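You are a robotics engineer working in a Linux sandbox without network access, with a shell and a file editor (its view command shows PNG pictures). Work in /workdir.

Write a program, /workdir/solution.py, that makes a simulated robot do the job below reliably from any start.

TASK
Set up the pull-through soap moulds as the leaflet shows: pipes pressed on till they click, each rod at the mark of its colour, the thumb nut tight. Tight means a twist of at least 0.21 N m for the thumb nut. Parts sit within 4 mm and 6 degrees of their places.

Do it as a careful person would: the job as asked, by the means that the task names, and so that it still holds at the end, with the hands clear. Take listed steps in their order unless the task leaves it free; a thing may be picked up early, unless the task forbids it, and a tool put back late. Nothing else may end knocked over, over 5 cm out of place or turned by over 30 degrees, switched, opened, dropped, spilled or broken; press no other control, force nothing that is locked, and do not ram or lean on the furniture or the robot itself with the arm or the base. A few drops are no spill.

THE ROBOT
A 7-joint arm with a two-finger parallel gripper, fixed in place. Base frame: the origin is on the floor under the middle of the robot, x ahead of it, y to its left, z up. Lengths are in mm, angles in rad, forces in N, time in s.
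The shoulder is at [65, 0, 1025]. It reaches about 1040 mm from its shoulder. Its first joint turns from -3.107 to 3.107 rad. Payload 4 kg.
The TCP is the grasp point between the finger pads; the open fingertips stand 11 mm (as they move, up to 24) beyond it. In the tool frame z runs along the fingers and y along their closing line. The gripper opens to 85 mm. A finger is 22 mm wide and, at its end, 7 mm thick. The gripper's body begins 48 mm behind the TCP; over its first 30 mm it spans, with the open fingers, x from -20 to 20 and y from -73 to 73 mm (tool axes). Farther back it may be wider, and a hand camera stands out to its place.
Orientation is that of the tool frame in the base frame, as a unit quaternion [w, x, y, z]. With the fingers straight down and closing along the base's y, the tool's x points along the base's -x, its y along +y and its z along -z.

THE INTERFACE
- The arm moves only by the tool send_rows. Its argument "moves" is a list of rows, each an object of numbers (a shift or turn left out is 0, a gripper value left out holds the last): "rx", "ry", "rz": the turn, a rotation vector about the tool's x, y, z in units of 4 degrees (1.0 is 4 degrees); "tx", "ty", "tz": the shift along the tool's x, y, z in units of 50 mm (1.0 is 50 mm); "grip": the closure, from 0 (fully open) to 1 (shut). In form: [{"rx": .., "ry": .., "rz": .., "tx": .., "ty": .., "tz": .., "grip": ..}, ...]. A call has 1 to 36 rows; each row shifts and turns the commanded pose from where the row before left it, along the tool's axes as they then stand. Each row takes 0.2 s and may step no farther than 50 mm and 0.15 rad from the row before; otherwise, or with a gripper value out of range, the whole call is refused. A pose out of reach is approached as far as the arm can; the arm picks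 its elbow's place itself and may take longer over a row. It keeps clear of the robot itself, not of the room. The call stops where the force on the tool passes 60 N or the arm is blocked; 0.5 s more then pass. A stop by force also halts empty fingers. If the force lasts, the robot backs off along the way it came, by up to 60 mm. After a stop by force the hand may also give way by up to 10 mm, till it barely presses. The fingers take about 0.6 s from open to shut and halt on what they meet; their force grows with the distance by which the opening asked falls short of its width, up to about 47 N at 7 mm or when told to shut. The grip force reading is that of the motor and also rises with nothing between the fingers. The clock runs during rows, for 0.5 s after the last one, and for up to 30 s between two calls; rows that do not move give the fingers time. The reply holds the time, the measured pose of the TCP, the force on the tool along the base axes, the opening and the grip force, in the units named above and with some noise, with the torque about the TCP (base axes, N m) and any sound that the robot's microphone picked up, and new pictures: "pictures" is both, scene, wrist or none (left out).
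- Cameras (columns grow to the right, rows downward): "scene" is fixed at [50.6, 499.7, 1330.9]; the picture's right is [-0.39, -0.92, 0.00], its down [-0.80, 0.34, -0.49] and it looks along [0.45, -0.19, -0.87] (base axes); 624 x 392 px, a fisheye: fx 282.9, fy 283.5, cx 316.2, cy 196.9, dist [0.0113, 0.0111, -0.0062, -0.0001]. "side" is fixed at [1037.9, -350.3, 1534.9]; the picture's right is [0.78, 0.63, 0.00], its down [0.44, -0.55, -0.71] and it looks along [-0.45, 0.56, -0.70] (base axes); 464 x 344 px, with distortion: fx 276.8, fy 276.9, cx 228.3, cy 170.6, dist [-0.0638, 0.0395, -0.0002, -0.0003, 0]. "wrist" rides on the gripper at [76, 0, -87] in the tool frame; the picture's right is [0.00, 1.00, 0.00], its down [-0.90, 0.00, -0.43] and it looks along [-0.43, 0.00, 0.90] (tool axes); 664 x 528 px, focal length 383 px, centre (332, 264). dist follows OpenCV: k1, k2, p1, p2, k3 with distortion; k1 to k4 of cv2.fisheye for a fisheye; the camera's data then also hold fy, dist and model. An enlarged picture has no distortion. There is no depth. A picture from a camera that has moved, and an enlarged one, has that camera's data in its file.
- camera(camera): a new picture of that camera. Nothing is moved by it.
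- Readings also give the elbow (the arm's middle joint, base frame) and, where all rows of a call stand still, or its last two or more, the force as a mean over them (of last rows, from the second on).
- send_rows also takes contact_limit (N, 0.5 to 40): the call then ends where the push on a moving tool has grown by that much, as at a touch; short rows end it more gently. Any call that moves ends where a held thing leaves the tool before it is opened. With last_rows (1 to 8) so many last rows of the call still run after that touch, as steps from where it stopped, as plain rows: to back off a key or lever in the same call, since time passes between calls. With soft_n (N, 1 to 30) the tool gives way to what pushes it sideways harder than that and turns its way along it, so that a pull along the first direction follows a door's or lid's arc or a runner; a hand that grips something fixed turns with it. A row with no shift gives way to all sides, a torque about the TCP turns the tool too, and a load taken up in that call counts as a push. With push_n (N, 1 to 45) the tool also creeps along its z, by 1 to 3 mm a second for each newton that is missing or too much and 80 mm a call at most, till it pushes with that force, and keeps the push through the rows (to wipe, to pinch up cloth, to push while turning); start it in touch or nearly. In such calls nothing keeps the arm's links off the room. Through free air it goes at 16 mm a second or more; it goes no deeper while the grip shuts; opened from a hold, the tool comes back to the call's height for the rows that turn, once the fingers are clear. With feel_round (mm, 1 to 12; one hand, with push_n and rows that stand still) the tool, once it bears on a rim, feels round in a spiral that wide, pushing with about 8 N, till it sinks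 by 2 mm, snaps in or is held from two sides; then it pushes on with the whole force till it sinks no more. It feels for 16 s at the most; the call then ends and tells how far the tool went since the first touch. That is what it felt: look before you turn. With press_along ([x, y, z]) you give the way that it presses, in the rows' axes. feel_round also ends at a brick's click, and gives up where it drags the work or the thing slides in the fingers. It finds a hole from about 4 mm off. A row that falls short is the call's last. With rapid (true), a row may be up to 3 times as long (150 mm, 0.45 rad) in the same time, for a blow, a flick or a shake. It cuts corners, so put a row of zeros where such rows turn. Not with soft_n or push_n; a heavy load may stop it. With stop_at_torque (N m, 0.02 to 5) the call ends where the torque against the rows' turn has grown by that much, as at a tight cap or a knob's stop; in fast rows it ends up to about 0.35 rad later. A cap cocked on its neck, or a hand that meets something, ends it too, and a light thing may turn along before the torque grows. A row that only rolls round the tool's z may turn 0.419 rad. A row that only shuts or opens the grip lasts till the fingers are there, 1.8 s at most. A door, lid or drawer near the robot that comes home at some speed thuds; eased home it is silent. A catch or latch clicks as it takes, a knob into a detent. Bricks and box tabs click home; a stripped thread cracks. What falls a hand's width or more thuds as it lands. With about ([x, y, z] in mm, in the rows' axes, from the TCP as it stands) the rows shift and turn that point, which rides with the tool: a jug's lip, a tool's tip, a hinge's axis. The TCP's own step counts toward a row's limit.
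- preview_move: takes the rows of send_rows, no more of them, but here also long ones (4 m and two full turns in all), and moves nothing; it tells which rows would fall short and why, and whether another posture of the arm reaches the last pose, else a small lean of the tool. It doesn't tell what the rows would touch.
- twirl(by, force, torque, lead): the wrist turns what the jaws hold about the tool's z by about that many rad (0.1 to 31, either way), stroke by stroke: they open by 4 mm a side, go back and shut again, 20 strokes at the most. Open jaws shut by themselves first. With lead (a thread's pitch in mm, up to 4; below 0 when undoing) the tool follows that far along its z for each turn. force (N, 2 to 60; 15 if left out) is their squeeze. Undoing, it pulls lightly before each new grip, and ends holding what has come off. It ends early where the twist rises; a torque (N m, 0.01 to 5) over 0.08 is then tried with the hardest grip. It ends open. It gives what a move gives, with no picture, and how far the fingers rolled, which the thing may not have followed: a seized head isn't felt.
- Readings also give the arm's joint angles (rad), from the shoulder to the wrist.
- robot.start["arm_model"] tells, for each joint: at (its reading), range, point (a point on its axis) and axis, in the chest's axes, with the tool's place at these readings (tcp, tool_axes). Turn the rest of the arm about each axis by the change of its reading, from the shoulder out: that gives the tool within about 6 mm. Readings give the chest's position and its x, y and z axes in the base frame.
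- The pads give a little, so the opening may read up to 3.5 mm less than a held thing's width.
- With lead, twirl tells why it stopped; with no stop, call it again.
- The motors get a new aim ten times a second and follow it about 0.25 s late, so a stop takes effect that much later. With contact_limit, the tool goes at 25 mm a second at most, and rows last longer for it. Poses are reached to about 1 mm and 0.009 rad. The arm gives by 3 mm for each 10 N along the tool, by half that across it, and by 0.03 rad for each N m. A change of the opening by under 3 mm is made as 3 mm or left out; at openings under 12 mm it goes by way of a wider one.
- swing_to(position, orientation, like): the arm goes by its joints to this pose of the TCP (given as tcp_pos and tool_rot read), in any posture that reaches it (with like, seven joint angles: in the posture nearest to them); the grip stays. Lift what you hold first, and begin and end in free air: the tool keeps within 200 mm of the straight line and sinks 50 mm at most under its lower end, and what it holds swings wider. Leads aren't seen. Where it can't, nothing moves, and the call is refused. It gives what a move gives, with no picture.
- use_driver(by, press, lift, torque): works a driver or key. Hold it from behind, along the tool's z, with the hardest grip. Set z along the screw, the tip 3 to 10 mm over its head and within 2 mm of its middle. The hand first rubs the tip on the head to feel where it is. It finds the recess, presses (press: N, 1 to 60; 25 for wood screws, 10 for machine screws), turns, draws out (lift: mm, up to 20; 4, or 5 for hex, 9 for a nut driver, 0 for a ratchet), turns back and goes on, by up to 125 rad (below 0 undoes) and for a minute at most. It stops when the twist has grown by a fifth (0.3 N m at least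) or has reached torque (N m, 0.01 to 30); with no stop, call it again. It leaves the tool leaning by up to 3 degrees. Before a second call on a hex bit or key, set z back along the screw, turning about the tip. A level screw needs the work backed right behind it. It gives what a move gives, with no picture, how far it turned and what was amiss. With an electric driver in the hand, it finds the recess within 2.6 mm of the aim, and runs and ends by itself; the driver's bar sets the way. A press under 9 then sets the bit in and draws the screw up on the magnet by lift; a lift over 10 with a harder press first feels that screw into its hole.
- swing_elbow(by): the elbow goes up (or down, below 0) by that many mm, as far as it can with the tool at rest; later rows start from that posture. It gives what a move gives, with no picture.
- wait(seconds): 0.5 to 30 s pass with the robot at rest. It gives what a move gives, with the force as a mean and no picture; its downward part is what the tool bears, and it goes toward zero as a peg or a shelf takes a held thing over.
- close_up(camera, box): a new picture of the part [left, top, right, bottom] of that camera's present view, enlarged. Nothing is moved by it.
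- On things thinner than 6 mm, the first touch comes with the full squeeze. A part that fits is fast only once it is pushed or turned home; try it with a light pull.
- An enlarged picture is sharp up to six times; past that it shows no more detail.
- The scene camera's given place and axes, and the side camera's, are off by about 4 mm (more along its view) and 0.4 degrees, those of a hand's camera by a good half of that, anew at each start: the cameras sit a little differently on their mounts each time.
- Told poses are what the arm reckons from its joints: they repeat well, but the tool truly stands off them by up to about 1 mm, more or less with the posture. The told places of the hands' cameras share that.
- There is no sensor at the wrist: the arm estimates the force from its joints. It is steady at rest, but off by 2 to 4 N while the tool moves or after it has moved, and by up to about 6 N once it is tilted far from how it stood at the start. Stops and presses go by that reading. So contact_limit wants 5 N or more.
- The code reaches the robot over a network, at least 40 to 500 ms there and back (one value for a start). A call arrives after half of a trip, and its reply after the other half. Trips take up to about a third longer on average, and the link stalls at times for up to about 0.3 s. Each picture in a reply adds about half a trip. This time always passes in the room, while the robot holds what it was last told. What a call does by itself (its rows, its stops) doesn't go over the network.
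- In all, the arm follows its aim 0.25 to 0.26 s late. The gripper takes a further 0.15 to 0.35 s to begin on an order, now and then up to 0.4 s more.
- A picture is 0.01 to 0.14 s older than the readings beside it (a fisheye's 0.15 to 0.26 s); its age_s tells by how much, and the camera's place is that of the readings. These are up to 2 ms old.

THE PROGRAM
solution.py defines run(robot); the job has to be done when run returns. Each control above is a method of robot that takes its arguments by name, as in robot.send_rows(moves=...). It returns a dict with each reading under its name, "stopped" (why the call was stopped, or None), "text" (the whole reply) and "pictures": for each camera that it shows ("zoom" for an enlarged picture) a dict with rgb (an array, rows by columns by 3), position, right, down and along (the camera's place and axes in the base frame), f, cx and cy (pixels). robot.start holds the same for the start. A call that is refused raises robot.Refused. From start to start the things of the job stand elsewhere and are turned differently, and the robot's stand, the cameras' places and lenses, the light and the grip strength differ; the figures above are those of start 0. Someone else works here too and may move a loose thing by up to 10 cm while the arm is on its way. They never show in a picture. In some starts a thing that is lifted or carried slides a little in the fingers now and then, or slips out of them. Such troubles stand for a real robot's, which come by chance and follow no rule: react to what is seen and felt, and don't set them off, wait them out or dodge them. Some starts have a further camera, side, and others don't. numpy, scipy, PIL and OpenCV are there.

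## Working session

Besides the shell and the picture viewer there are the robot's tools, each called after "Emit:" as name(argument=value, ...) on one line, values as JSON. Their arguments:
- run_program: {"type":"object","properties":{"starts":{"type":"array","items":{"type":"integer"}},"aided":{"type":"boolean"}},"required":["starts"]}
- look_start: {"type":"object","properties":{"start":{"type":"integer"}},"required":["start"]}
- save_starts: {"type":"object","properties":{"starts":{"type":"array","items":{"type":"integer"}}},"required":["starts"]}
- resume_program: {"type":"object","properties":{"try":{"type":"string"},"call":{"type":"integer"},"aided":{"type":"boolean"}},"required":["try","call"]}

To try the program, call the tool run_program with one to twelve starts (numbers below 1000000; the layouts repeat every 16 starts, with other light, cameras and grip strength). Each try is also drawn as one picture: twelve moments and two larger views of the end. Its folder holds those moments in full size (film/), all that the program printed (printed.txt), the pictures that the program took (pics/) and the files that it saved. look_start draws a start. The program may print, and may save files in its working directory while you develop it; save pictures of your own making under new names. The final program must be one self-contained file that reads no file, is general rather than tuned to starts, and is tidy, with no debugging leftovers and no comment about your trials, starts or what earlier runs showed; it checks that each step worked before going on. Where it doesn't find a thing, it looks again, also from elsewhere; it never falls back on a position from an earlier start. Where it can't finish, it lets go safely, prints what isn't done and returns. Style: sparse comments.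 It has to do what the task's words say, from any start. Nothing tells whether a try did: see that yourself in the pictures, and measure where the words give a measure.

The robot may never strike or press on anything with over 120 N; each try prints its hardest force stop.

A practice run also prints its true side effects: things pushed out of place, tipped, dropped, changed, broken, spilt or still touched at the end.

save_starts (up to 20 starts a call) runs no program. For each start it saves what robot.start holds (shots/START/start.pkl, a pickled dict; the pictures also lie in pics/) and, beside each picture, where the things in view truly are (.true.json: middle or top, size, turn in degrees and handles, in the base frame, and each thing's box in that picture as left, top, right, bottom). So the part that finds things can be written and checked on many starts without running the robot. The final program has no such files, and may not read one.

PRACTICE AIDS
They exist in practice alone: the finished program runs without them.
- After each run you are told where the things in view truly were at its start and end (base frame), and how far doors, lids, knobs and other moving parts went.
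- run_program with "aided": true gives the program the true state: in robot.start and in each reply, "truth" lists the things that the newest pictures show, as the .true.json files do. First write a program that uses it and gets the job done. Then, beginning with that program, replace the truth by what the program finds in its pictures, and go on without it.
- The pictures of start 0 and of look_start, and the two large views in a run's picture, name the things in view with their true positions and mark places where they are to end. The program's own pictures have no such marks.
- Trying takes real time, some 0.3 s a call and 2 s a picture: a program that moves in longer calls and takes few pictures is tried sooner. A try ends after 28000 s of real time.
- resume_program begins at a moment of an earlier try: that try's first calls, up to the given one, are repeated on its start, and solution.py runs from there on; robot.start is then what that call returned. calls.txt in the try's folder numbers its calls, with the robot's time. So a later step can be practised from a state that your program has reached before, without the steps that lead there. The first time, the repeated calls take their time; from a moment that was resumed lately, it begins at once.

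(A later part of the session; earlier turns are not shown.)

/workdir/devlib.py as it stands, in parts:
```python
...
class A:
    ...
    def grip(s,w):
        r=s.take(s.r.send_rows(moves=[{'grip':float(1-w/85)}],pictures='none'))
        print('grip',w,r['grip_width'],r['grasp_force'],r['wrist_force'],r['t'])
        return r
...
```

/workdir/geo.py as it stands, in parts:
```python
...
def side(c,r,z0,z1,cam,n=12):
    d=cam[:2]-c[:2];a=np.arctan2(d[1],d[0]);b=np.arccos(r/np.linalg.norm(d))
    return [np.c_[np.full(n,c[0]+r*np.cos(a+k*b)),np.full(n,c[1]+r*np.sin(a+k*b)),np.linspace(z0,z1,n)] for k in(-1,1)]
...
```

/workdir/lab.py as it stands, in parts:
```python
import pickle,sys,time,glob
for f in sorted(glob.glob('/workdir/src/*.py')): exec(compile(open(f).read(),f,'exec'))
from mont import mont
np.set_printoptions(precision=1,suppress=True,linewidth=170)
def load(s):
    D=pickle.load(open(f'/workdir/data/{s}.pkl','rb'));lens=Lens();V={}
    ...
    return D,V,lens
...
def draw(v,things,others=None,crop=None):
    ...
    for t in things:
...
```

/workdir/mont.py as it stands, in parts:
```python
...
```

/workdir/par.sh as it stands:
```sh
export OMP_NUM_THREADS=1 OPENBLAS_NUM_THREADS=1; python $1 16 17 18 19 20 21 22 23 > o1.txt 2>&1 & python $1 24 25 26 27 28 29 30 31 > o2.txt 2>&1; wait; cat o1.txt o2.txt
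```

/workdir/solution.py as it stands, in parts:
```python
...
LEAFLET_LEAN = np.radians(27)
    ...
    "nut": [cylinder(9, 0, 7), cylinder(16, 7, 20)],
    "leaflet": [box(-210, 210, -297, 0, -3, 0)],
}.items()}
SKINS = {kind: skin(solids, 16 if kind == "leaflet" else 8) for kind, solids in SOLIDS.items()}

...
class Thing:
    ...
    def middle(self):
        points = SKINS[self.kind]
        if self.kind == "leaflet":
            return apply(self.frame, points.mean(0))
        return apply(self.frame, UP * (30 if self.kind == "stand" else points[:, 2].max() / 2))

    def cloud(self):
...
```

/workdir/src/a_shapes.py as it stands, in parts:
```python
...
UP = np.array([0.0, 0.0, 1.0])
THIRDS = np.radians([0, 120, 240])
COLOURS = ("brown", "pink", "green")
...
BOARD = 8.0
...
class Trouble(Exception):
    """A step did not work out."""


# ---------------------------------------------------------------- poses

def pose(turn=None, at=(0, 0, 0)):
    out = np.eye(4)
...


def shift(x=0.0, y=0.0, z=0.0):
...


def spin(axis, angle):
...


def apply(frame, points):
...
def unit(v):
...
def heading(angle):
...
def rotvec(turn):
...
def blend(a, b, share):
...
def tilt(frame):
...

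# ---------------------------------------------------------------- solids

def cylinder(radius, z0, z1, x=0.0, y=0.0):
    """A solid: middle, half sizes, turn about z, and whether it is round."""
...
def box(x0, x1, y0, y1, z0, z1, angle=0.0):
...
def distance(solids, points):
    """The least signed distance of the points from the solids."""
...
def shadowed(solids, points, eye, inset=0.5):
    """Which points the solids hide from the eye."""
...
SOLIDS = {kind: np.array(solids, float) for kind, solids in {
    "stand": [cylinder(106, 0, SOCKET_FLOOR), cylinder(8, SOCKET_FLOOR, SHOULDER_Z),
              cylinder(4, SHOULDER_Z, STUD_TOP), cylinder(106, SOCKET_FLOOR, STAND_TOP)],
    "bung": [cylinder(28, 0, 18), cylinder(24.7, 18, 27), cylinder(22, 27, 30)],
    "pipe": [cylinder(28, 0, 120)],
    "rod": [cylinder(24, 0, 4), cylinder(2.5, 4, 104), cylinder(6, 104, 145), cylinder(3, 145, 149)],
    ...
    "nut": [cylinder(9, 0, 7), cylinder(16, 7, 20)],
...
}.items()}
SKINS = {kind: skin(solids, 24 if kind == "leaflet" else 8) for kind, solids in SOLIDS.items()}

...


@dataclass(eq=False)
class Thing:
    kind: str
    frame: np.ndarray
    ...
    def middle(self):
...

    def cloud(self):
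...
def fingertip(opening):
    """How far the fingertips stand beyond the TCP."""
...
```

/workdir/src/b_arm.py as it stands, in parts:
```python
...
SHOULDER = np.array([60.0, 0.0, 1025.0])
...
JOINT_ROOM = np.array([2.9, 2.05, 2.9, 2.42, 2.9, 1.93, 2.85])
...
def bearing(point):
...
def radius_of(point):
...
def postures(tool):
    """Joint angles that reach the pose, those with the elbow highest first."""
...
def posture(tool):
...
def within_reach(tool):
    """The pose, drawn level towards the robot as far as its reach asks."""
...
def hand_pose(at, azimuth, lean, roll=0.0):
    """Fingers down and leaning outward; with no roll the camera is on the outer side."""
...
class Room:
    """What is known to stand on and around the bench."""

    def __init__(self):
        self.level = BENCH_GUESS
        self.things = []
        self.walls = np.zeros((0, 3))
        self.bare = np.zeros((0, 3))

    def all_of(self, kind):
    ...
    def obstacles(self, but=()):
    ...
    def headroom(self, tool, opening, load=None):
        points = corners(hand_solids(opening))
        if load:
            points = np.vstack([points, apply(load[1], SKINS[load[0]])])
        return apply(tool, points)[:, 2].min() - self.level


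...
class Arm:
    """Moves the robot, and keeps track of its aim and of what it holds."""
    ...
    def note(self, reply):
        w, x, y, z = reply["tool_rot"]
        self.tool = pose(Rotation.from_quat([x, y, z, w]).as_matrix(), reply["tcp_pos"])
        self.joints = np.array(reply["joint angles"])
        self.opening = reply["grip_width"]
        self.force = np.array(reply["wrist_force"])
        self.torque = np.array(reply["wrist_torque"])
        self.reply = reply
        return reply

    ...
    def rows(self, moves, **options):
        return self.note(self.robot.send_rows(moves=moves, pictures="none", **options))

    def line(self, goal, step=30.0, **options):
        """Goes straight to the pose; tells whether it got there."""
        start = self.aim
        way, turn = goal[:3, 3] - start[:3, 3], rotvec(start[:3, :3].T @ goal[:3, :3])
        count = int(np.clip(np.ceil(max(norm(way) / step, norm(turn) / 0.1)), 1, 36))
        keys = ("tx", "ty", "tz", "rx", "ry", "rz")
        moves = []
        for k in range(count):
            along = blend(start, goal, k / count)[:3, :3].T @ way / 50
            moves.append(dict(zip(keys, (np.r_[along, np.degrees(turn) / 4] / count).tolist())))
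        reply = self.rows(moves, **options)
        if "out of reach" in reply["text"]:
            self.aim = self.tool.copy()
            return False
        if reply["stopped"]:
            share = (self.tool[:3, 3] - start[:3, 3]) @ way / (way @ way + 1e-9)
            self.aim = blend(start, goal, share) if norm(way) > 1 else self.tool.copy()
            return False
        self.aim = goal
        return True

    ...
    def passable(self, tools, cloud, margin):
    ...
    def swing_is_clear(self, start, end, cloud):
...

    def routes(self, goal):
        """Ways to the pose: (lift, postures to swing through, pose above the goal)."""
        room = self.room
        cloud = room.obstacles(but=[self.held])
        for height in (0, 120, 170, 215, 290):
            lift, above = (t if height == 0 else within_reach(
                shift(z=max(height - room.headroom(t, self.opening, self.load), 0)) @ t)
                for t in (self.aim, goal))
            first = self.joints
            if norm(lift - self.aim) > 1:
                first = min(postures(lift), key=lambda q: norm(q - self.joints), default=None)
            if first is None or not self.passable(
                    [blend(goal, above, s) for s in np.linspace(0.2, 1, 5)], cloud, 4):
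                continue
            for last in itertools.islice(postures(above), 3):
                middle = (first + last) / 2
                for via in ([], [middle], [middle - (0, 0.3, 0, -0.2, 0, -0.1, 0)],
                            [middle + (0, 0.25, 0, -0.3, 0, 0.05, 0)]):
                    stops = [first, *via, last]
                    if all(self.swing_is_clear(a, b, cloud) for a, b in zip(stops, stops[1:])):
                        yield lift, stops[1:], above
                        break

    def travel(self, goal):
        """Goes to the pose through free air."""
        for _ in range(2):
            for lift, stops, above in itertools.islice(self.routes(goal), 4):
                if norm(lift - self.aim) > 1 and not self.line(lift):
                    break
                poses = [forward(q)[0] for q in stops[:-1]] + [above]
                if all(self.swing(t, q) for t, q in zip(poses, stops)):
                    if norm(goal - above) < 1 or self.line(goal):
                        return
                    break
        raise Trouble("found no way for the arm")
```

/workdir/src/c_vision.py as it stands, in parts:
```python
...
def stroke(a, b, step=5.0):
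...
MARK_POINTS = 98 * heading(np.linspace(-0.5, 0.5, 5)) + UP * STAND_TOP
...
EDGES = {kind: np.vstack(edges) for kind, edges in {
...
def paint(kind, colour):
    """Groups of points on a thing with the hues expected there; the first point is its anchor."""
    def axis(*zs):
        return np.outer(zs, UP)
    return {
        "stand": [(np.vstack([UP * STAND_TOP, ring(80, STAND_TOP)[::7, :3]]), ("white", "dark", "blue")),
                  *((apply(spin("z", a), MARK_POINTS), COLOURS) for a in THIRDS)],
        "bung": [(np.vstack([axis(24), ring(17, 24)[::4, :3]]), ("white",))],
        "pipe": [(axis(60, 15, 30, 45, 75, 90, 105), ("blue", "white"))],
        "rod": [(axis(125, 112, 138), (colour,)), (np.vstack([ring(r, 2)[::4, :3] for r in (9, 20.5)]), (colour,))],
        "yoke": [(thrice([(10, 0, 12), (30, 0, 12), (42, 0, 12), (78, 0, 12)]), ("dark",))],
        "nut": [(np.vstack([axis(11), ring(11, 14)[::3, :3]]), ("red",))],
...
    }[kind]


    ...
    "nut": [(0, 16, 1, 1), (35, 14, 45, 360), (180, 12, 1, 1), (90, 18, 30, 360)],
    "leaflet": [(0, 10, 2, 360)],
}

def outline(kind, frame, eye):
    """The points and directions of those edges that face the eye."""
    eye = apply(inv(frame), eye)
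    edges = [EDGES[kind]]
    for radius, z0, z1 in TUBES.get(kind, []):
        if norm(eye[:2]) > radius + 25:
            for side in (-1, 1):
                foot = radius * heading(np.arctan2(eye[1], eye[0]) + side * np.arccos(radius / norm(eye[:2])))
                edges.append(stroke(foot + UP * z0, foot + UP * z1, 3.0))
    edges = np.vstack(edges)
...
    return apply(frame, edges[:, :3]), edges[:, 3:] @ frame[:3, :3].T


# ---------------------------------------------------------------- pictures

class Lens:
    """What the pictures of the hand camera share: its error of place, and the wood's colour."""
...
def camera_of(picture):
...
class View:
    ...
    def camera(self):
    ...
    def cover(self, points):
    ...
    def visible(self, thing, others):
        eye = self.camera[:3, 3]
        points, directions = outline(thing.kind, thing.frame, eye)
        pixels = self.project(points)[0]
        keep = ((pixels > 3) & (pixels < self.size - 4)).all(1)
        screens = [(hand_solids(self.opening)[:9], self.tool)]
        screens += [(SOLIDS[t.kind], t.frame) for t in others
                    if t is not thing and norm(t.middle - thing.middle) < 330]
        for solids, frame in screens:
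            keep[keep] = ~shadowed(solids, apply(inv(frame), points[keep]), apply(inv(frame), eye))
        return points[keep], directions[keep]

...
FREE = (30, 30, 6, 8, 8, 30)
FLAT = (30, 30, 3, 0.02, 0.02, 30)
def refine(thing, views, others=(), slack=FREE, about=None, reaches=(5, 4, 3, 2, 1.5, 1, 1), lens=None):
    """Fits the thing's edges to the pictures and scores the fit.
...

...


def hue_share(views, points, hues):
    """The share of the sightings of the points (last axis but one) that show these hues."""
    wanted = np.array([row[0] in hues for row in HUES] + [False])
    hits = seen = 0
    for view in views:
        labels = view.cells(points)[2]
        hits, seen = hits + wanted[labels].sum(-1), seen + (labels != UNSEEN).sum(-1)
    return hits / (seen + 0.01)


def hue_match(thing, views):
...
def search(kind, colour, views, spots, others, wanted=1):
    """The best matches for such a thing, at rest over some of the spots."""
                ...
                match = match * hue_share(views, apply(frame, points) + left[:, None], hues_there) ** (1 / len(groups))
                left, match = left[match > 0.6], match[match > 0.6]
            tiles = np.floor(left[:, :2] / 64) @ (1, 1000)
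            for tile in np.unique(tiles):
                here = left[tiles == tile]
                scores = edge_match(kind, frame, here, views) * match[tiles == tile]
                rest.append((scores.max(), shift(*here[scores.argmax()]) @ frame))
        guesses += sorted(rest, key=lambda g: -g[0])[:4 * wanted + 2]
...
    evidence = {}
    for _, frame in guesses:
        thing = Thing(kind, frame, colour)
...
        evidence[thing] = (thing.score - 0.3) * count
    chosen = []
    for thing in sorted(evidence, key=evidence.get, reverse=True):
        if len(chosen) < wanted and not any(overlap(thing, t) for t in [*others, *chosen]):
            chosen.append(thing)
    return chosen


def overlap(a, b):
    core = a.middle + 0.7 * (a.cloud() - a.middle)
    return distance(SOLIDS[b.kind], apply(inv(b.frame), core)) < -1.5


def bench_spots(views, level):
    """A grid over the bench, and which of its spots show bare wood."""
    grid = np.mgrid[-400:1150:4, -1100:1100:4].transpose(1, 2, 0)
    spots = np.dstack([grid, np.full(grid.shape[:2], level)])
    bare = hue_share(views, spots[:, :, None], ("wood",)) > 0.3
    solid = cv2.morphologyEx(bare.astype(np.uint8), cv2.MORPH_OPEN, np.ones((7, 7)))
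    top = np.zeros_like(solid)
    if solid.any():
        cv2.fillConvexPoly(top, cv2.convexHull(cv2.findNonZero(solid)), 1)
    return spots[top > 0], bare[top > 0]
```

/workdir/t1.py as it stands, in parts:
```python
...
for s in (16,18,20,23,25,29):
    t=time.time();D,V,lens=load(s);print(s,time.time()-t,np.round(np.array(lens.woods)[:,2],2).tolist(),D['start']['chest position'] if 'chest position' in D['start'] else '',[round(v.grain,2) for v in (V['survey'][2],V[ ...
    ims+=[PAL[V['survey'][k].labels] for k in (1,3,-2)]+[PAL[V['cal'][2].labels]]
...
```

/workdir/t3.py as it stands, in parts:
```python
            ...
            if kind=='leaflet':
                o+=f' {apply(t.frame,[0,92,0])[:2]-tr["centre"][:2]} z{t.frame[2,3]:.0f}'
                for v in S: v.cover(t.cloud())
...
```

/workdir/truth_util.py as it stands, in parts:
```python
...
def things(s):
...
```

View /workdir/v/a.png

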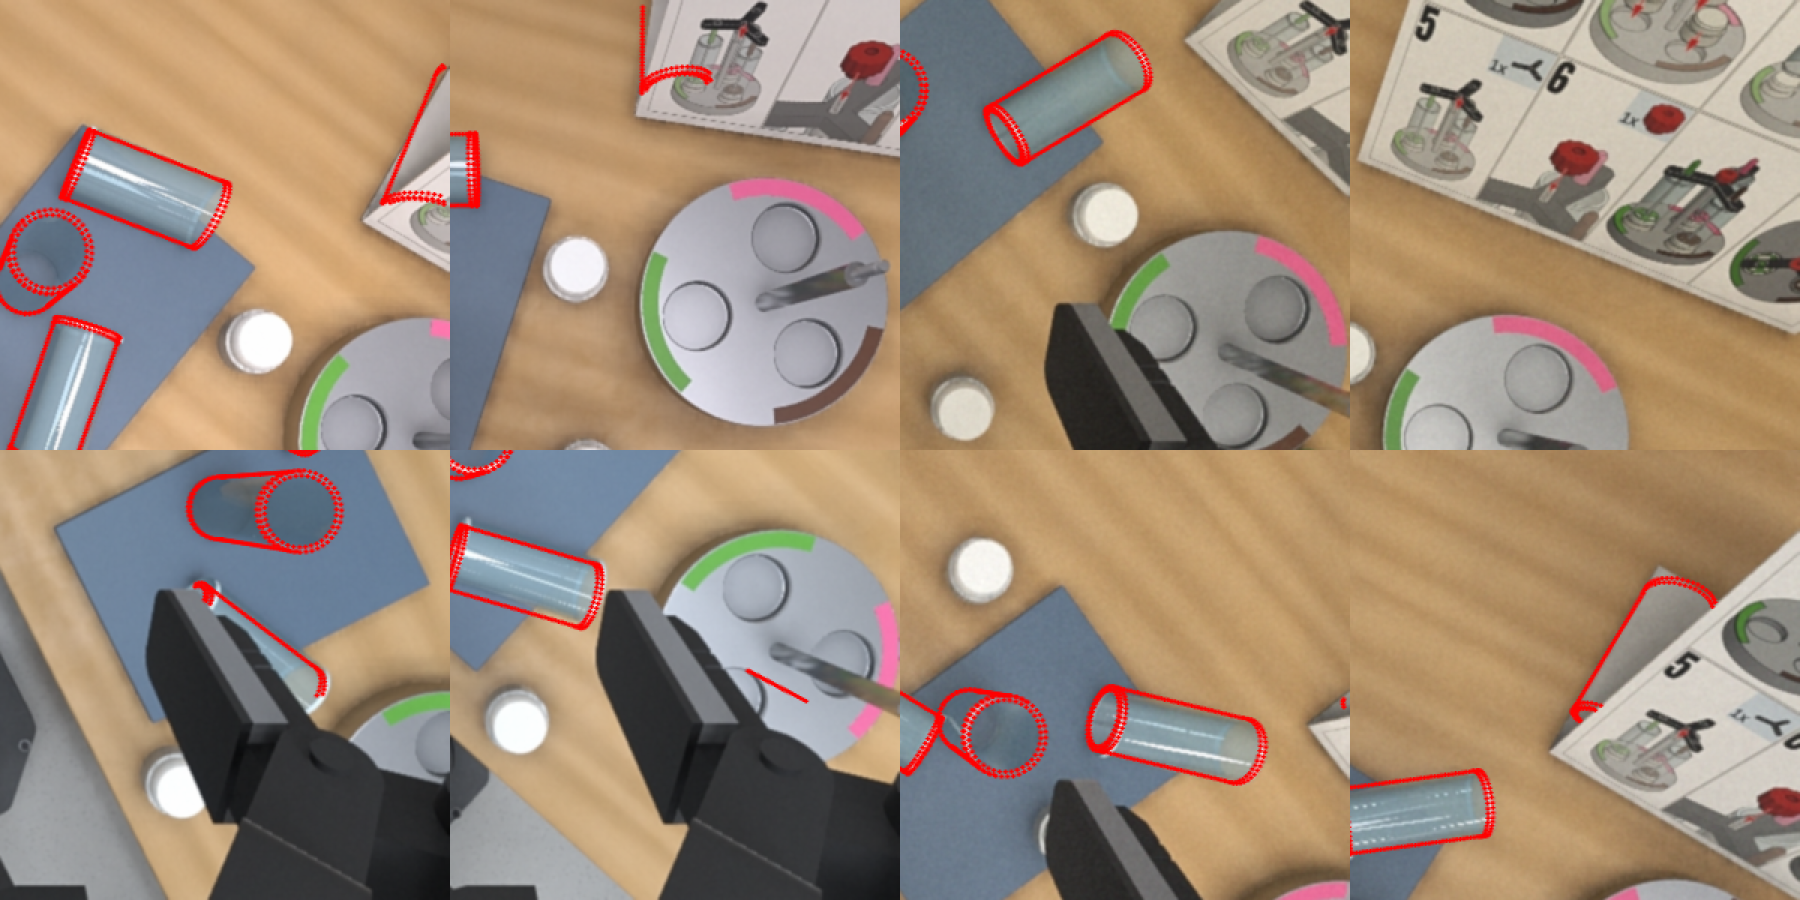

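```bash
cd /workdir && python - <<'E'
s=open('src/a_shapes.py').read()
s=s.replace('LEAFLET_LEAN = 30.0\n','')
s=s.replace('''    "leaflet": [box(-210, 210, -297, 0, -3, 0)],''','''    "leaflet": [box(-210, 210, 0.577 * z - 6, 190, z, z + 33) for z in range(0, 264, 33)],''')
s=s.replace('''        points = SKINS[self.kind]
        if self.kind == "leaflet":
            return apply(self.frame, points.mean(0))
        return apply(self.frame, UP * (30 if self.kind == "stand" else points[:, 2].max() / 2))
''','''        return apply(self.frame, UP * (30 if self.kind == "stand" else LENGTHS[self.kind] / 2))
''')
s=s.replace('''

@dataclass(eq=False)''','''
LENGTHS = {kind: points[:, 2].max() for kind, points in SKINS.items()}


@dataclass(eq=False)''')
s=s.replace('16 if kind == "leaflet" else 8','24 if kind == "leaflet" else 8')
open('src/a_shapes.py','w').write(s)
s=open('src/c_vision.py').read()
s=s.replace('SHEET = [(-210, -297, 0), (-210, 0, 0), (210, 0, 0), (210, -297, 0)]','SHEET = [(-210, 148.5, 262), (-210, 0, 5), (210, 0, 5), (210, 148.5, 262)]')
i=s.index('        "leaflet": [(np.array([(x, -4, 0)');j=s.index('    }[kind]')
s=s[:i]+'''        "leaflet": [(np.array([(x, 3, 10) for x in (0, -200, 200)]), ("white",)),
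                    (stroke((-200, -14, 0), (200, -14, 0), 50)[:, :3], ("wood",)),
                    (np.array([(x, 3 + y, 10 + 1.73 * y) for x in (-204, -100, 100, 204) for y in (0, 30)]), ("white",))],
'''+s[j:]
s=s.replace('"leaflet": [(LEAFLET_LEAN - 90, 9, 3, 360)]','"leaflet": [(0, 10, 2, 360)]')
s=s.replace('''    edges = edges[~shadowed(SOLIDS[kind][:3 if kind == "stand" else None], edges[:, :3], eye)]
''','''    edges = edges[~shadowed(SOLIDS[kind][:{"stand": 3, "leaflet": 0}.get(kind)], edges[:, :3], eye)]
''')
s=s.replace('''def hue_share(views''','''def fit(thing, views, others=(), slack=FREE, about=None):
    """Refines from several beginnings, since a rim's two edges are easily mixed up."""
    support, count = refine(thing, views, others, slack, about)
    for way in (thing.frame[:3, 2], unit(views[-1].camera[:3, 3] - thing.middle)):
        for frame in [shift(*(jog * way)) @ thing.frame for jog in (-4, 4)]:
            trial = Thing(thing.kind, frame)
            result = refine(trial, views, [t for t in others if t is not thing], slack, about, (2, 1.5, 1, 1))
            if result[0] > 1.03 * support:
                (support, count), thing.frame, thing.score = result, trial.frame, trial.score
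    return count


def hue_share(views''')
i=s.index('    evidence = {}');j=s.index('def overlap')
s=s[:i]+'''    slack = FLAT if kind in ("stand", "leaflet") else FREE
    evidence = {}
    for _, frame in guesses:
        thing = Thing(kind, frame, colour)
        count = refine(thing, views, others, slack)[1]
        if thing.score > 0.3:
            count = fit(thing, views, others, slack)
        thing.score *= hue_match(thing, views)
        evidence[thing] = (thing.score - 0.3) * count
    chosen = []
    for thing in sorted(evidence, key=evidence.get, reverse=True):
        if len(chosen) < wanted and not any(overlap(thing, t) for t in [*others, *chosen]):
            chosen.append(thing)
    return chosen


'''+s[j:]
open('src/c_vision.py','w').write(s)
s=open('t3.py').read()
s=s.replace('''f' {90-tilt(t.frame):.1f} {t.middle-tr["centre"]} z{t.frame[2,3]:.0f}\'''','''f' {apply(t.frame,[0,92,0])[:2]-tr["centre"][:2]} z{t.frame[2,3]:.0f}\'''')
open('t3.py','w').write(s)
E
sh par.sh t3.py | sed 's/([0-9]s)//g'
cat > t7.py <<'E'
from lab import *
for s in map(int,sys.argv[1:]):
    D,V,lens=load(s);spots,bare=bench_spots(V['survey'],741.)
    a=np.radians(0 if bearing(D['truth'][0]['centre'])<.4 else 45)
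    R=spin('z',-a);p=apply(R,spots-SHOULDER);q=apply(R,np.array([t['centre'] for t in D['truth'] if 'cloth' not in t['name'] and 'leaf' not in t['name']])-SHOULDER)
    print(s,round(np.degrees(a)),'table x',p[:,0].min().round(),p[:,0].max().round(),'y',p[:,1].min().round(),p[:,1].max().round(),'parts x',q[:,0].min().round(),q[:,0].max().round(),'y',q[:,1].min().round(),q[:,1].max().round(),np.round(D['start']['tcp_pos']))
E
sh par.sh t7.py
```

```text
16 leaflet 0.87 [-3.7 -2.8] z743 yoke 0.75/0.49 bung(15s) 0.78 0.76 0.75 prod 0.68[!5mm 0d] grod 0.86 brod 0.65[!4mm 0d]/0.41 nut 0.66 pipe(18s) 0.79 0.71 0.65/0.36
17 leaflet(11s) 0.95 [-4.2 -0.7] z742/0.64 yoke 0.85/0.22 bung(15s) 0.75 0.73 0.67/0.34 prod 0.83 grod(10s) 0.75 brod 0.79/0.09 nut 0.82 pipe(16s) 0.80 0.76 0.66/0.32
18 leaflet 0.94 [-3.7 -0.2] z742/0.53 yoke 0.77/0.35 bung(14s) 0.75 0.73 0.70/0.40 prod 0.63/0.28 grod 0.75 brod 0.76 nut 0.81 pipe(17s) 0.72 0.70 0.59/0.34
19 leaflet 0.93 [-3.4 -3.5] z742 yoke 0.74/0.29 bung(10s) 0.77 0.69 0.74/0.14 prod 0.75 grod 0.79 brod 0.76 nut 0.81 pipe(12s) 0.71 0.68 0.54/0.41
20 leaflet(10s) 0.95 [-3.7  0.1] z742/0.68 yoke 0.82/0.28 bung(15s) 0.78 0.72 0.81/0.17 prod 0.86 grod(11s) 0.68 brod 0.81 nut 0.87 pipe(18s) 0.71 0.71 0.82/0.35
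21 leaflet 0.90 [-1.  -3.7] z741 yoke 0.80/0.33 bung(11s) 0.71 0.77 0.74/0.37 prod 0.79[!4mm 0d] grod 0.63 brod 0.64/0.37 nut 0.83/0.29 pipe(14s) 0.79 0.71 0.64[!4mm 0d]/0.35
22 leaflet 0.92 [-3.2 -2.7] z741 yoke 0.79/0.34 bung(12s) 0.79 0.69 0.76/0.43 prod 0.84 grod 0.83/0.29 brod 0.79/0.16 nut 0.83 pipe(15s) 0.75 0.72 0.59/0.35
23 leaflet 0.94 [-5.   1.6] z742/0.66 yoke 0.80/0.45 bung(15s) 0.75 0.74 0.69/0.41 prod 0.81 grod 0.84 brod 0.68/0.41 nut(10s) 0.78 pipe(19s) 0.79 0.66 0.60/0.40
24 leaflet(10s) 0.94 [-5.9  1.3] z740/0.67 yoke 0.72/0.29 bung(17s) 0.74 0.69 0.68/0.42 prod 0.81 grod 0.78/0.13 brod 0.77 nut 0.75 pipe(16s) 0.70 0.69 0.63/0.26
25 leaflet(10s) 0.92 [-4.3 -0.9] z742/0.61 yoke 0.68/0.30 bung(15s) 0.70 0.69 0.68 prod 0.79 grod 0.64/0.19 brod 0.65/0.27 nut 0.81 pipe(18s) 0.69 0.76 0.47[!4mm 0d]/0.36
26 leaflet 0.82 [-7.3  4.7] z743 yoke 0.77/0.28 bung(13s) 0.72 0.76 0.72/0.20 prod 0.85/0.23 grod 0.85 brod 0.80 nut 0.85 pipe(17s) 0.79 0.62 0.60/0.33
27 leaflet 0.88 [-2.1 -2. ] z740 yoke 0.77/0.25 bung(16s) 0.71 0.73 0.70/0.48 prod 0.81/0.25 grod 0.60/0.25 brod 0.70/0.38 nut 0.85 pipe(19s) 0.74 0.66 0.69/0.33
28 leaflet 0.89 [-3.1 -2.1] z740 yoke 0.69/0.37 bung(15s) 0.70 0.64 0.65 prod 0.78 grod 0.78 brod 0.68 nut 0.79 pipe(16s) 0.74 0.67 0.78/0.30
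29 leaflet(10s) 0.88 [-4.7 -0.6] z742 yoke 0.75/0.37 bung(13s) 0.75 0.72 0.71/0.13 prod 0.82 grod 0.80 brod 0.82 nut 0.83 pipe(17s) 0.75 0.72 0.64/0.33
30 leaflet(11s) 0.94 [-3.2 -0.4] z742/0.29 yoke 0.83/0.31 bung(17s) 0.77 0.84 0.80/0.26 prod 0.81 grod 0.87 brod 0.70/0.40 nut 0.84 pipe(20s) 0.82 0.79 0.68/0.39
31 leaflet(10s) 0.90 [-3.2  0. ] z742/0.29 yoke 0.82/0.22 bung(17s) 0.77 0.79 0.83/0.48 prod 0.78 grod 0.85 brod 0.80 nut 0.86 pipe(19s) 0.74 0.78 0.63/0.35
16 45 table x 300.0 931.0 y -710.0 634.0 parts x 424.0 689.0 y -585.0 441.0 [ 374.  284. 1000.]
17 0 table x 136.0 896.0 y -600.0 740.0 parts x 253.0 537.0 y -362.0 557.0 [ 356.  291. 1051.]
18 0 table x 184.0 932.0 y -592.0 736.0 parts x 259.0 640.0 y -415.0 547.0 [ 454.  -42. 1062.]
19 45 table x 300.0 894.0 y -605.0 727.0 parts x 337.0 688.0 y -348.0 493.0 [ 465.  282. 1053.]
20 0 table x 136.0 924.0 y -692.0 632.0 parts x 217.0 455.0 y -508.0 345.0 [ 543.  -30. 1004.]
21 45 table x 303.0 908.0 y -614.0 733.0 parts x 334.0 619.0 y -495.0 417.0 [ 234.  396. 1066.]
22 45 table x 303.0 942.0 y -554.0 781.0 parts x 401.0 680.0 y -320.0 609.0 [ 380.  245. 1086.]
23 0 table x 236.0 904.0 y -696.0 636.0 parts x 290.0 567.0 y -539.0 472.0 [ 508. -124. 1012.]
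24 0 table x 184.0 932.0 y -740.0 588.0 parts x 250.0 519.0 y -508.0 385.0 [ 443.  121. 1052.]
25 0 table x 184.0 904.0 y -700.0 644.0 parts x 217.0 617.0 y -538.0 450.0 [325. 356. 989.]
26 45 table x 249.0 908.0 y -656.0 682.0 parts x 322.0 703.0 y -442.0 503.0 [ 193.  454. 1017.]
27 45 table x 255.0 922.0 y -653.0 682.0 parts x 317.0 744.0 y -509.0 433.0 [ 420.  189. 1047.]
28 45 table x 249.0 899.0 y -758.0 580.0 parts x 320.0 646.0 y -519.0 416.0 [ 424.  177. 1046.]
29 0 table x 132.0 916.0 y -652.0 692.0 parts x 213.0 590.0 y -446.0 486.0 [ 344.  332. 1016.]
30 0 table x 132.0 932.0 y -796.0 536.0 parts x 183.0 439.0 y -654.0 265.0 [ 313. -337. 1020.]
31 0 table x 184.0 940.0 y -744.0 584.0 parts x 241.0 582.0 y -518.0 287.0 [ 448. -293.  991.]
```

```bash
cd /workdir && python - <<'E'
s=open('src/b_arm.py').read()
s=s.replace('''        self.things = []
        self.walls = np.zeros((0, 3))
        self.bare = np.zeros((0, 3))
''','''        self.unknown = 280.0
        self.things = []
        self.walls = self.flats = self.bare = self.spots = np.zeros((0, 3))
''')
s=s.replace('''    """What is known to stand on and around the bench."""''','''    """What stands on and around the bench; up to the height `unknown` there may be more."""''')
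s=s.replace("return apply(tool, points)[:, 2].min() - self.level\n","return apply(tool, points)[:, 2].min() - self.level - self.unknown\n")
i=s.index('    def routes(self, goal):');j=s.index('    def travel(self, goal):')
s=s[:i]+'''    def routes(self, goal, detours=24):
        """Ways to the pose: (lift, postures to swing through, pose above the goal)."""
        room = self.room
        cloud = room.obstacles(but=[self.held])
        legs = []
        for height in (0, 60, 120, 180, 215, 290):
            lift, above = (within_reach(
                shift(z=max(height - room.headroom(t, self.opening, self.load), 0)) @ t)
                for t in (self.aim, goal))
            first = self.joints
            if norm(lift - self.aim) > 1:
                first = min(postures(lift), key=lambda q: norm(q - self.joints), default=None)
            if (first is not None and self.passable([lift, above], cloud, 18)
                    and self.passable([blend(goal, above, s) for s in np.linspace(0, 1, 6)], cloud, 3)):
                legs += [(lift, first, last, above) for last in itertools.islice(postures(above), 3)]
        bumps = np.random.default_rng(0).normal(size=(detours, 7)) * (0.3, 0.7, 1, 0.7, 1, 1, 0)
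        for k, bump in enumerate(bumps):
            for lift, first, last, above in legs:
                stops = np.linspace(first, last, 2 if k == 0 else 4 - k % 2)
                stops[1:-1] += bump * 0.5 * (k > 2) * np.sqrt(k / detours)
                if (abs(stops[1:]) < JOINT_ROOM).all() and all(
                        self.swing_is_clear(a, b, cloud) for a, b in zip(stops, stops[1:])):
                    yield lift, stops[1:], above

'''+s[j:]
s=s.replace('''        raise Trouble("found no way for the arm")''','''        raise NoWay("found no way for the arm")''')
s=s.replace('''        if reply["stopped"]:
            share =''','''        if reply["stopped"]:
            share =''')
s=s.replace('''        return self.note(self.robot.send_rows(moves=moves, pictures="none", **options))
''','''        return self.note(self.robot.send_rows(moves=moves, pictures="none", **options))
''')
open('src/b_arm.py','w').write(s)
s=open('src/a_shapes.py').read()
s=s.replace('''    """A step did not work out."""
''','''    """A step did not work out."""


class NoWay(Trouble):
    """The arm cannot get to a pose."""
''')
s=s.replace('''

# ---------------------------------------------------------------- solids''','''

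def squared(frame):
    """The frame turned about its z till its y lies level."""
    return frame @ spin("z", np.arctan2(frame[2, 1], frame[2, 0]))


# ---------------------------------------------------------------- solids''')
open('src/a_shapes.py','w').write(s)
s=open('src/c_vision.py').read()
s=s.replace("if t is not thing and norm(t.middle - thing.middle) < 330]","if t is not thing and t.kind != \"pipe\" and norm(t.middle - thing.middle) < 330]")
s=s.replace('''        screens += [(SOLIDS[t.kind], t.frame) for t in others''','''        screens += [(opaque(t.kind), t.frame) for t in others''')
s=s.replace('''    edges = edges[~shadowed(SOLIDS[kind][:{"stand": 3, "leaflet": 0}.get(kind)], edges[:, :3], eye)]
''','''    if kind != "leaflet":
        edges = edges[~shadowed(opaque(kind), edges[:, :3], eye)]
''')
s=s.replace('''def outline(kind''','''def opaque(kind):
    """The stand's top layer is left out, for its sockets' sake."""
    return SOLIDS[kind][:3] if kind == "stand" else SOLIDS[kind]


def outline(kind''')
s=s.replace("distance(SOLIDS[b.kind], apply(inv(b.frame), core))","distance(opaque(b.kind), apply(inv(b.frame), core))")
i=s.index('def bench_spots')
s=s[:i]+'''def bench_spots(views, level):
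    """A grid over the outline of the wood that the pictures show."""
    grid = np.mgrid[-400:1150:4, -1100:1100:4].transpose(1, 2, 0)
    spots = np.dstack([grid, np.full(grid.shape[:2], level)])
    wood = hue_share(views, spots[:, :, None], ("wood",)) > 0.3
    wood = cv2.morphologyEx(wood.astype(np.uint8), cv2.MORPH_OPEN, np.ones((7, 7)))
    if not wood.any():
        raise Trouble("the bench is not in sight")
    cv2.fillConvexPoly(wood, cv2.convexHull(cv2.findNonZero(wood)), 1)
    return spots[wood > 0]
'''
open('src/c_vision.py','w').write(s)
E
cat > src/d_eyes.py <<'E'


# ---------------------------------------------------------------- looking

PARTS = [("yoke", "", 1), ("bung", "", 3), *(("rod", c, 1) for c in COLOURS), ("nut", "", 1), ("pipe", "", 3)]
SURE = 0.45


class Eyes:
    """Takes pictures with the hand camera and keeps the room up to date."""

    def __init__(self, arm):
        self.arm, self.room, self.lens = arm, arm.room, Lens()
        self.mount = inv(arm.tool) @ camera_of(arm.robot.start["pictures"]["wrist"])

    def look(self, points=None):
        """A picture, enlarged round the points if there are any."""
        arm = self.arm
        if points is None:
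            picture = arm.robot.camera(camera="wrist")["pictures"]["wrist"]
        else:
            whole = arm.robot.start["pictures"]["wrist"]
            size = np.array(whole["rgb"].shape[1::-1])
            local = apply(inv(arm.tool @ self.mount @ self.lens.error), points)
            pixels = local[:, :2] / np.maximum(local[:, 2:], 1) * whole["f"] + size / 2
            low, high = np.clip(pixels.min(0) - 25, 0, size), np.clip(pixels.max(0) + 25, 0, size)
            half = size * max(((high - low) / size).max(), 0.3) / 2
            middle = np.clip((low + high) / 2, half, size - half)
            frame = np.r_[middle - half, middle + half].round().astype(int).tolist()
            picture = arm.robot.close_up(camera="wrist", box=frame)["pictures"]["zoom"]
        view = View(picture, arm.tool, arm.opening, self.lens)
        for leaflet in self.room.all_of("leaflet"):
            view.cover(leaflet.cloud())
        return view

    def face(self, point, away, lean=25, roll=0):
        """Aims the camera at the point, as nearly so as the arm can; tells whether it could."""
        options = itertools.product((0, -30, 30, -60, 60), (0, 12, -12, 24), (0, -35, 35), (0, 15, -15, 30))
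        for turn, more, rolled, nearer in sorted(options, key=lambda o: norm(np.divide(o, (30, 12, 35, 13)))):
            tool = hand_pose(point, bearing(point) + np.radians(turn), lean + more, roll + rolled)
            tool = shift(*(point - apply(tool @ self.mount, UP * away * (1 - nearer / 100)))) @ tool
            if posture(tool) is not None and self.arm.passable([tool], self.room.obstacles([self.arm.held]), 25):
                try:
                    self.arm.travel(tool)
                    return True
                except NoWay:
                    continue
        return False

    def sweep(self, radius, lean, first):
        """Pictures along an arc, to both sides as far as the bench goes."""
        foot = np.r_[SHOULDER[:2], self.room.level]
        views = []
        for start, step in ((first, 20), (first - 20, -20)):
            for azimuth in range(start, 111 if step > 0 else -91, step):
                if not self.face(foot + radius * heading(np.radians(azimuth)), 490, lean):
                    continue
                views.append(self.look())
                ahead = np.outer(np.arange(250, 900, 20), heading(np.radians(azimuth + step))).reshape(-1, 3)
                if azimuth * step > 0 and hue_share(views, foot + ahead, ("wood",)) < 0.05:
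                    break
        return views

    def find(self, kind, colour, views, spots, count=1):
        room = self.room
        spots = spots.copy()
        for stand in room.all_of("stand"):
            spots[norm((spots - stand.middle)[:, :2], axis=1) < 85, 2] += 20
        found = search(kind, colour, views, spots, room.things, count)
        found = [t for t in found if t.score > SURE]
        room.things += found
        return found

    def missing(self):
        counts = [(kind, colour, count - sum(t.colour == colour for t in self.room.all_of(kind)))
                  for kind, colour, count in PARTS]
        return [entry for entry in counts if entry[2] > 0]

    def survey(self):
        room = self.room
        views = []
        for radius, lean, first in ((500, 26, 20), (560, 40, 30), (380, 15, 10)):
            views += self.sweep(radius, lean, first)
            room.spots = bench_spots(views, room.level)
            if not room.all_of("leaflet"):
                for leaflet in self.find("leaflet", "", views, room.spots[::3]):
                    for view in views:
                        view.cover(leaflet.cloud())
            if not room.all_of("stand") and self.find("stand", "", views, room.spots):
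                self.map_bench(views)
                room.unknown = 170.0 if room.all_of("leaflet") else room.unknown
                self.calibrate(views)
            if room.all_of("stand"):
                self.map_bench(views)
                for kind, colour, count in self.missing():
                    self.find(kind, colour, views, room.spots, count)
                if not self.missing() and room.all_of("leaflet"):
                    break
        if not room.all_of("stand"):
            raise Trouble("the stand is not in sight")
        room.unknown = 0.0

    def map_bench(self, views):
        """Bare wood, flat things, and a wall at either end of the bench."""
        room = self.room
        room.spots[:, 2] = room.level
        spots = room.spots[(room.spots[:, :2] % 8 == 0).all(1)]
        room.bare = spots[hue_share(views, spots[:, None], ("wood",)) > 0.5]
        room.flats = np.vstack([(spots + UP * height)[hue_share(views, spots[:, None] + UP * height, hues) > 0.6]
                                for height, hues in ((BOARD, ("blue",)), (22, ("purple",)))])
        ends = cv2.boxPoints(cv2.minAreaRect(spots[:, :2].astype(np.float32)))
        sides = sorted(zip(ends, np.roll(ends, 1, 0)), key=lambda side: norm(side[0] - side[1]))[:2]
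        room.walls = np.array([(*p, room.level + z) for a, b in sides
                               for p in np.linspace(a, b, 26) for z in range(10, 520, 30)])

    def calibrate(self, views):
        """Fits the camera's true place on the hand to the stand seen from all round."""
        stand, = self.room.all_of("stand")
        views = views[:]
        for lean, roll in ((0, -110), (25, -90), (25, 0), (40, 0), (25, 90), (0, 110)):
            if self.face(stand.middle + UP * 20, 370, lean, roll):
                views.append(self.look(stand.cloud()))
        results = []
        for depth in (0, -5, 5):
            self.lens.error = shift(z=depth)
            trial = Thing("stand", shift(z=-depth) @ stand.frame)
            support, _ = refine(trial, views, slack=FLAT, reaches=(6, 5, 4, 3, 2, 1.5, 1, 1), lens=self.lens)
            results.append((support, trial.frame, self.lens.error))
        _, stand.frame, self.lens.error = max(results, key=lambda r: r[0])
        self.room.level = stand.frame[2, 3]
        shares = [{c: hue_share(views, apply(stand.frame @ spin("z", a), MARK_POINTS), (c,)) for c in COLOURS}
                  for a in THIRDS]
        self.marks = max(itertools.permutations(COLOURS), key=lambda o: sum(s[c] for s, c in zip(shares, o)))

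    def confirm(self, thing, views, slack=FREE):
        """Fits the thing afresh; tells whether it is where it was thought to be."""
        trial = Thing(thing.kind, thing.frame, thing.colour)
        others = [t for t in self.room.things if t is not thing]
        count = fit(trial, views, others, slack)
        if count < 25 or trial.score < SURE or hue_match(trial, views) < 0.5:
            return False
        thing.frame, thing.score = trial.frame, trial.score
        return True

    def seek(self, thing):
        """Looks for a thing that has left its place, first near by and then all over the bench."""
        room = self.room
        room.things.remove(thing)
        last = np.r_[thing.middle[:2], room.level]
        views, found = [], []
        room.unknown = LENGTHS[thing.kind] + 20
        for lean, roll in ((25, 0), (35, 70), (35, -70)):
            if self.face(last + UP * 30, 420, lean, roll):
                views.append(self.look())
        if views:
            near = room.spots[norm(room.spots - last, axis=1) < 230]
            found = self.find(thing.kind, thing.colour, views, near)
        for radius, lean, first in ((500, 26, 20), (380, 15, 10)):
            if not found:
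                views += self.sweep(radius, lean, first)
                found = self.find(thing.kind, thing.colour, views, room.spots)
        room.unknown = 0.0
        if not found:
            raise Trouble(f"the {thing.name} is nowhere in sight")
        thing.frame = found[0].frame
        room.things[-1] = thing

    def in_fingers(self, view):
        """Measures how the held thing sits in the hand."""
        arm, thing = self.arm, self.arm.held
        pads = shift(z=fingertip(arm.opening) - 8)
        slack = (6, 0.5, 6, 1, 10, 1)
        others = [t for t in self.room.things if t is not thing]

        def tried(in_hand, thorough):
            trial = Thing(thing.kind, arm.tool @ in_hand)
            if thorough:
                fit(trial, [view], others, slack, arm.tool @ pads)
            else:
                refine(trial, [view], others, slack, arm.tool @ pads, (4, 2))
            return trial

        best = tried(arm.in_hand, True)
        if best.score < 0.6:
            slid = [tried(pads @ shift(x, 0, z) @ spin("y", np.radians(a)) @ inv(pads) @ arm.in_hand, False)
                    for x in (-5, 0, 5) for z in (-4, 3, 10) for a in range(-30, 31, 5)]
            slid = [tried(inv(arm.tool) @ t.frame, True) for t in sorted(slid, key=lambda t: -t.score)[:4]]
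            best = max([best, *slid], key=lambda t: t.score)
        thing.score = best.score
        if best.score > 0.4:
            arm.in_hand, thing.frame = inv(arm.tool) @ best.frame, best.frame
        return best.score > 0.4
E
cat > dev.py <<'E'


# ==== dev hooks
import pickle, time
np.set_printoptions(precision=1, suppress=True, linewidth=170)
LOG = open('log.txt', 'w'); NV = [0]; T0 = time.time(); ARM = [None]
def log(*a):
    LOG.write('%6.1f ' % (ARM[0].reply['t'] if ARM[0] else 0) + ' '.join(('%.2f' % x if isinstance(x, (float, np.floating)) else str(x)) for x in a) + '\n'); LOG.flush()
def brief(x):
    if isinstance(x, Thing): return f'<{x.name} {x.middle} t{tilt(x.frame):.1f} s{x.score:.2f}>'
    if isinstance(x, np.ndarray): return str(x[:3, 3]) if x.shape == (4, 4) else str(x) if x.size < 8 else '..'
    if isinstance(x, View): return f'v{x.number}'
    if isinstance(x, (list, tuple)): return '[' + ' '.join(brief(y) for y in x[:10]) + ']'
    if isinstance(x, dict): return '{}'
    if isinstance(x, (float, np.floating)): return '%.2f' % x
    return str(x)[:40]
def trace(cls, *names):
    for n in names:
        def make(n, f):
            def g(self, *a, **k):
                try: r = f(self, *a, **k)
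                except Trouble as e:
                    log('!!', n, brief(a), repr(e)); raise
                log(n, brief(a), '->', brief(r)); return r
            return g
        if hasattr(cls, n): setattr(cls, n, make(n, getattr(cls, n)))
_note = Arm.note
def note(self, r):
    ARM[0] = self; _note(self, r)
    extra = {k: r[k] for k in r if k not in ('stopped', 'text', 't', 'tcp_pos', 'tool_rot', 'wrist_force', 'wrist_torque', 'grip_width', 'grasp_force', 'joint angles', 'elbow', 'pictures', 'truth', 'arm_model', 'chest position', 'chest axes')}
    if r.get('stopped') or extra or 'out of reach' in r['text']: log('   reply', r.get('stopped'), extra, 'tcp', self.tool[:3, 3], 'F', self.force, 'w', self.opening, 'REACH' if 'out of reach' in r['text'] else '')
    open('replies.txt', 'a').write(r['text'] + '\n\n')
    return r
Arm.note = note
_vinit = View.__init__
def vinit(self, picture, tool, opening, lens):
    _vinit(self, picture, tool, opening, lens); self.number = NV[0]; NV[0] += 1
    a = ARM[0]
    pic = dict(picture); pic['rgb'] = cv2.imencode('.png', picture['rgb'])[1]
    pickle.dump(dict(pic=pic, tool=tool, w=opening, error=lens.error, woods=lens.woods, things=[(t.kind, t.frame, t.colour, t.fitted) for t in a.room.things], held=a.room.things.index(a.held) if a.held in a.room.things else None, in_hand=a.in_hand), open(f'view{self.number:03d}.pkl', 'wb'))
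View.__init__ = vinit
trace(Eyes, 'find', 'confirm', 'seek')
_inf = Eyes.in_fingers
def inf(self, view):
    a = self.arm; old = a.in_hand.copy(); r = _inf(self, view); c = UP * LENGTHS[a.held.kind] / 2
    log('in_fingers', brief(view), a.held.name, 's', a.held.score, 'd', apply(a.in_hand, c) - apply(old, c), 'rot', np.degrees(np.cross(old[:3, 2], a.in_hand[:3, 2])), 'w', a.opening); return r
Eyes.in_fingers = inf
_cal = Eyes.calibrate
def cal(self, views):
    _cal(self, views); log('calibrated', self.lens.error[:3, 3], np.degrees(rotvec(self.lens.error[:3, :3])).round(2).tolist(), 'level', self.room.level, self.marks)
Eyes.calibrate = cal
if 'Job' in globals(): trace(Job, 'pick', 'set_down', 'line_up', 'lower', 'let_go', 'check', 'make_room', 'press', 'screw')
E
cat > t8.py <<'E'
from lab import *
class Fake:
    class Refused(Exception): pass
    def __init__(s,start): s.start=start
def fake_arm(D):
    room=Room();a=Arm(Fake(D['start']),room);a.n=0
    def line(goal,step=30,**o):
        q=min(postures(goal),key=lambda q:norm(q-a.joints),default=None)
        if q is None: print('line unreachable',goal[:3,3]);return False
        a.aim=goal;a.tool=goal;a.joints=q;return True
    def swing(goal,q): a.aim=goal;a.tool=goal;a.joints=q;a.n+=1;return True
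    a.line=line;a.swing=swing
    return a
if __name__=='__main__':
  for s in (16,30):
    D=pickle.load(open(f'data/{s}.pkl','rb'));a=fake_arm(D);e=Eyes(a)
    for radius,lean in ((500,26),(560,40),(380,15)):
      o=[]
      for az in (20,40,60,80,100,110,0,-40,-80):
        t=time.time();a.n=0;ok=e.face(np.r_[60,0,740]+radius*heading(np.radians(az)),490,lean);c=a.tool@e.mount
        o.append(f'{az}:{"" if ok else "NO"} {a.n}sw {time.time()-t:.1f}s z{c[2,3]-740:.0f} t{180-tilt(c):.0f} r{radius_of(a.tool[:3,3]):.0f}')
      print(s,radius,' | '.join(o))
E
OMP_NUM_THREADS=1 python t8.py
```

```text
16 500 20: 1sw 0.1s z490 t1 r465 | 40: 1sw 0.1s z490 t1 r465 | 60: 1sw 0.1s z490 t1 r465 | 80: 1sw 0.1s z490 t1 r465 | 100: 1sw 1.6s z473 t15 r449 | 110: 1sw 2.8s z480 t11 r544 | 0: 2sw 0.2s z490 t1 r465 | -40: 1sw 0.1s z490 t1 r465 | -80: 1sw 0.1s z490 t1 r465
16 560 20: 1sw 0.1s z474 t15 r434 | 40: 1sw 0.1s z474 t15 r434 | 60: 1sw 0.1s z474 t15 r434 | 80: 1sw 0.1s z474 t15 r434 | 100: 1sw 0.1s z450 t23 r423 | 110: 1sw 0.1s z450 t23 r423 | 0: 1sw 0.1s z474 t15 r434 | -40: 1sw 0.1s z474 t15 r434 | -80: 1sw 0.1s z474 t15 r434
16 380 20: 1sw 0.1s z482 t10 r418 | 40: 1sw 0.1s z482 t10 r418 | 60: 1sw 0.1s z482 t10 r418 | 80: 1sw 0.1s z482 t10 r418 | 100: 1sw 0.8s z472 t16 r402 | 110: 3sw 0.7s z453 t22 r495 | 0: 2sw 0.1s z482 t10 r418 | -40: 1sw 0.1s z482 t10 r418 | -80: 1sw 0.1s z482 t10 r418
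30 500 20: 1sw 0.1s z490 t1 r466 | 40: 1sw 0.1s z490 t1 r466 | 60: 1sw 0.1s z490 t1 r466 | 80: 1sw 0.1s z490 t1 r466 | 100: 1sw 1.6s z473 t15 r451 | 110: 1sw 3.1s z480 t11 r545 | 0: 2sw 0.2s z490 t1 r466 | -40: 1sw 0.1s z490 t1 r466 | -80: 1sw 0.1s z490 t1 r466
30 560 20: 1sw 0.1s z474 t15 r435 | 40: 1sw 0.1s z474 t15 r435 | 60: 1sw 0.1s z474 t15 r435 | 80: 1sw 0.1s z474 t15 r435 | 100: 1sw 0.1s z450 t23 r424 | 110: 1sw 0.1s z450 t23 r424 | 0: 1sw 0.1s z474 t15 r435 | -40: 1sw 0.1s z474 t15 r435 | -80: 1sw 0.1s z474 t15 r435
30 380 20: 1sw 0.1s z482 t10 r419 | 40: 1sw 0.1s z482 t10 r419 | 60: 1sw 0.1s z482 t10 r419 | 80: 1sw 0.1s z482 t10 r419 | 100: 1sw 0.9s z472 t16 r403 | 110: 3sw 1.0s z453 t22 r497 | 0: 2sw 0.2s z482 t10 r419 | -40: 1sw 0.1s z482 t10 r419 | -80: 1sw 0.1s z482 t10 r419
```

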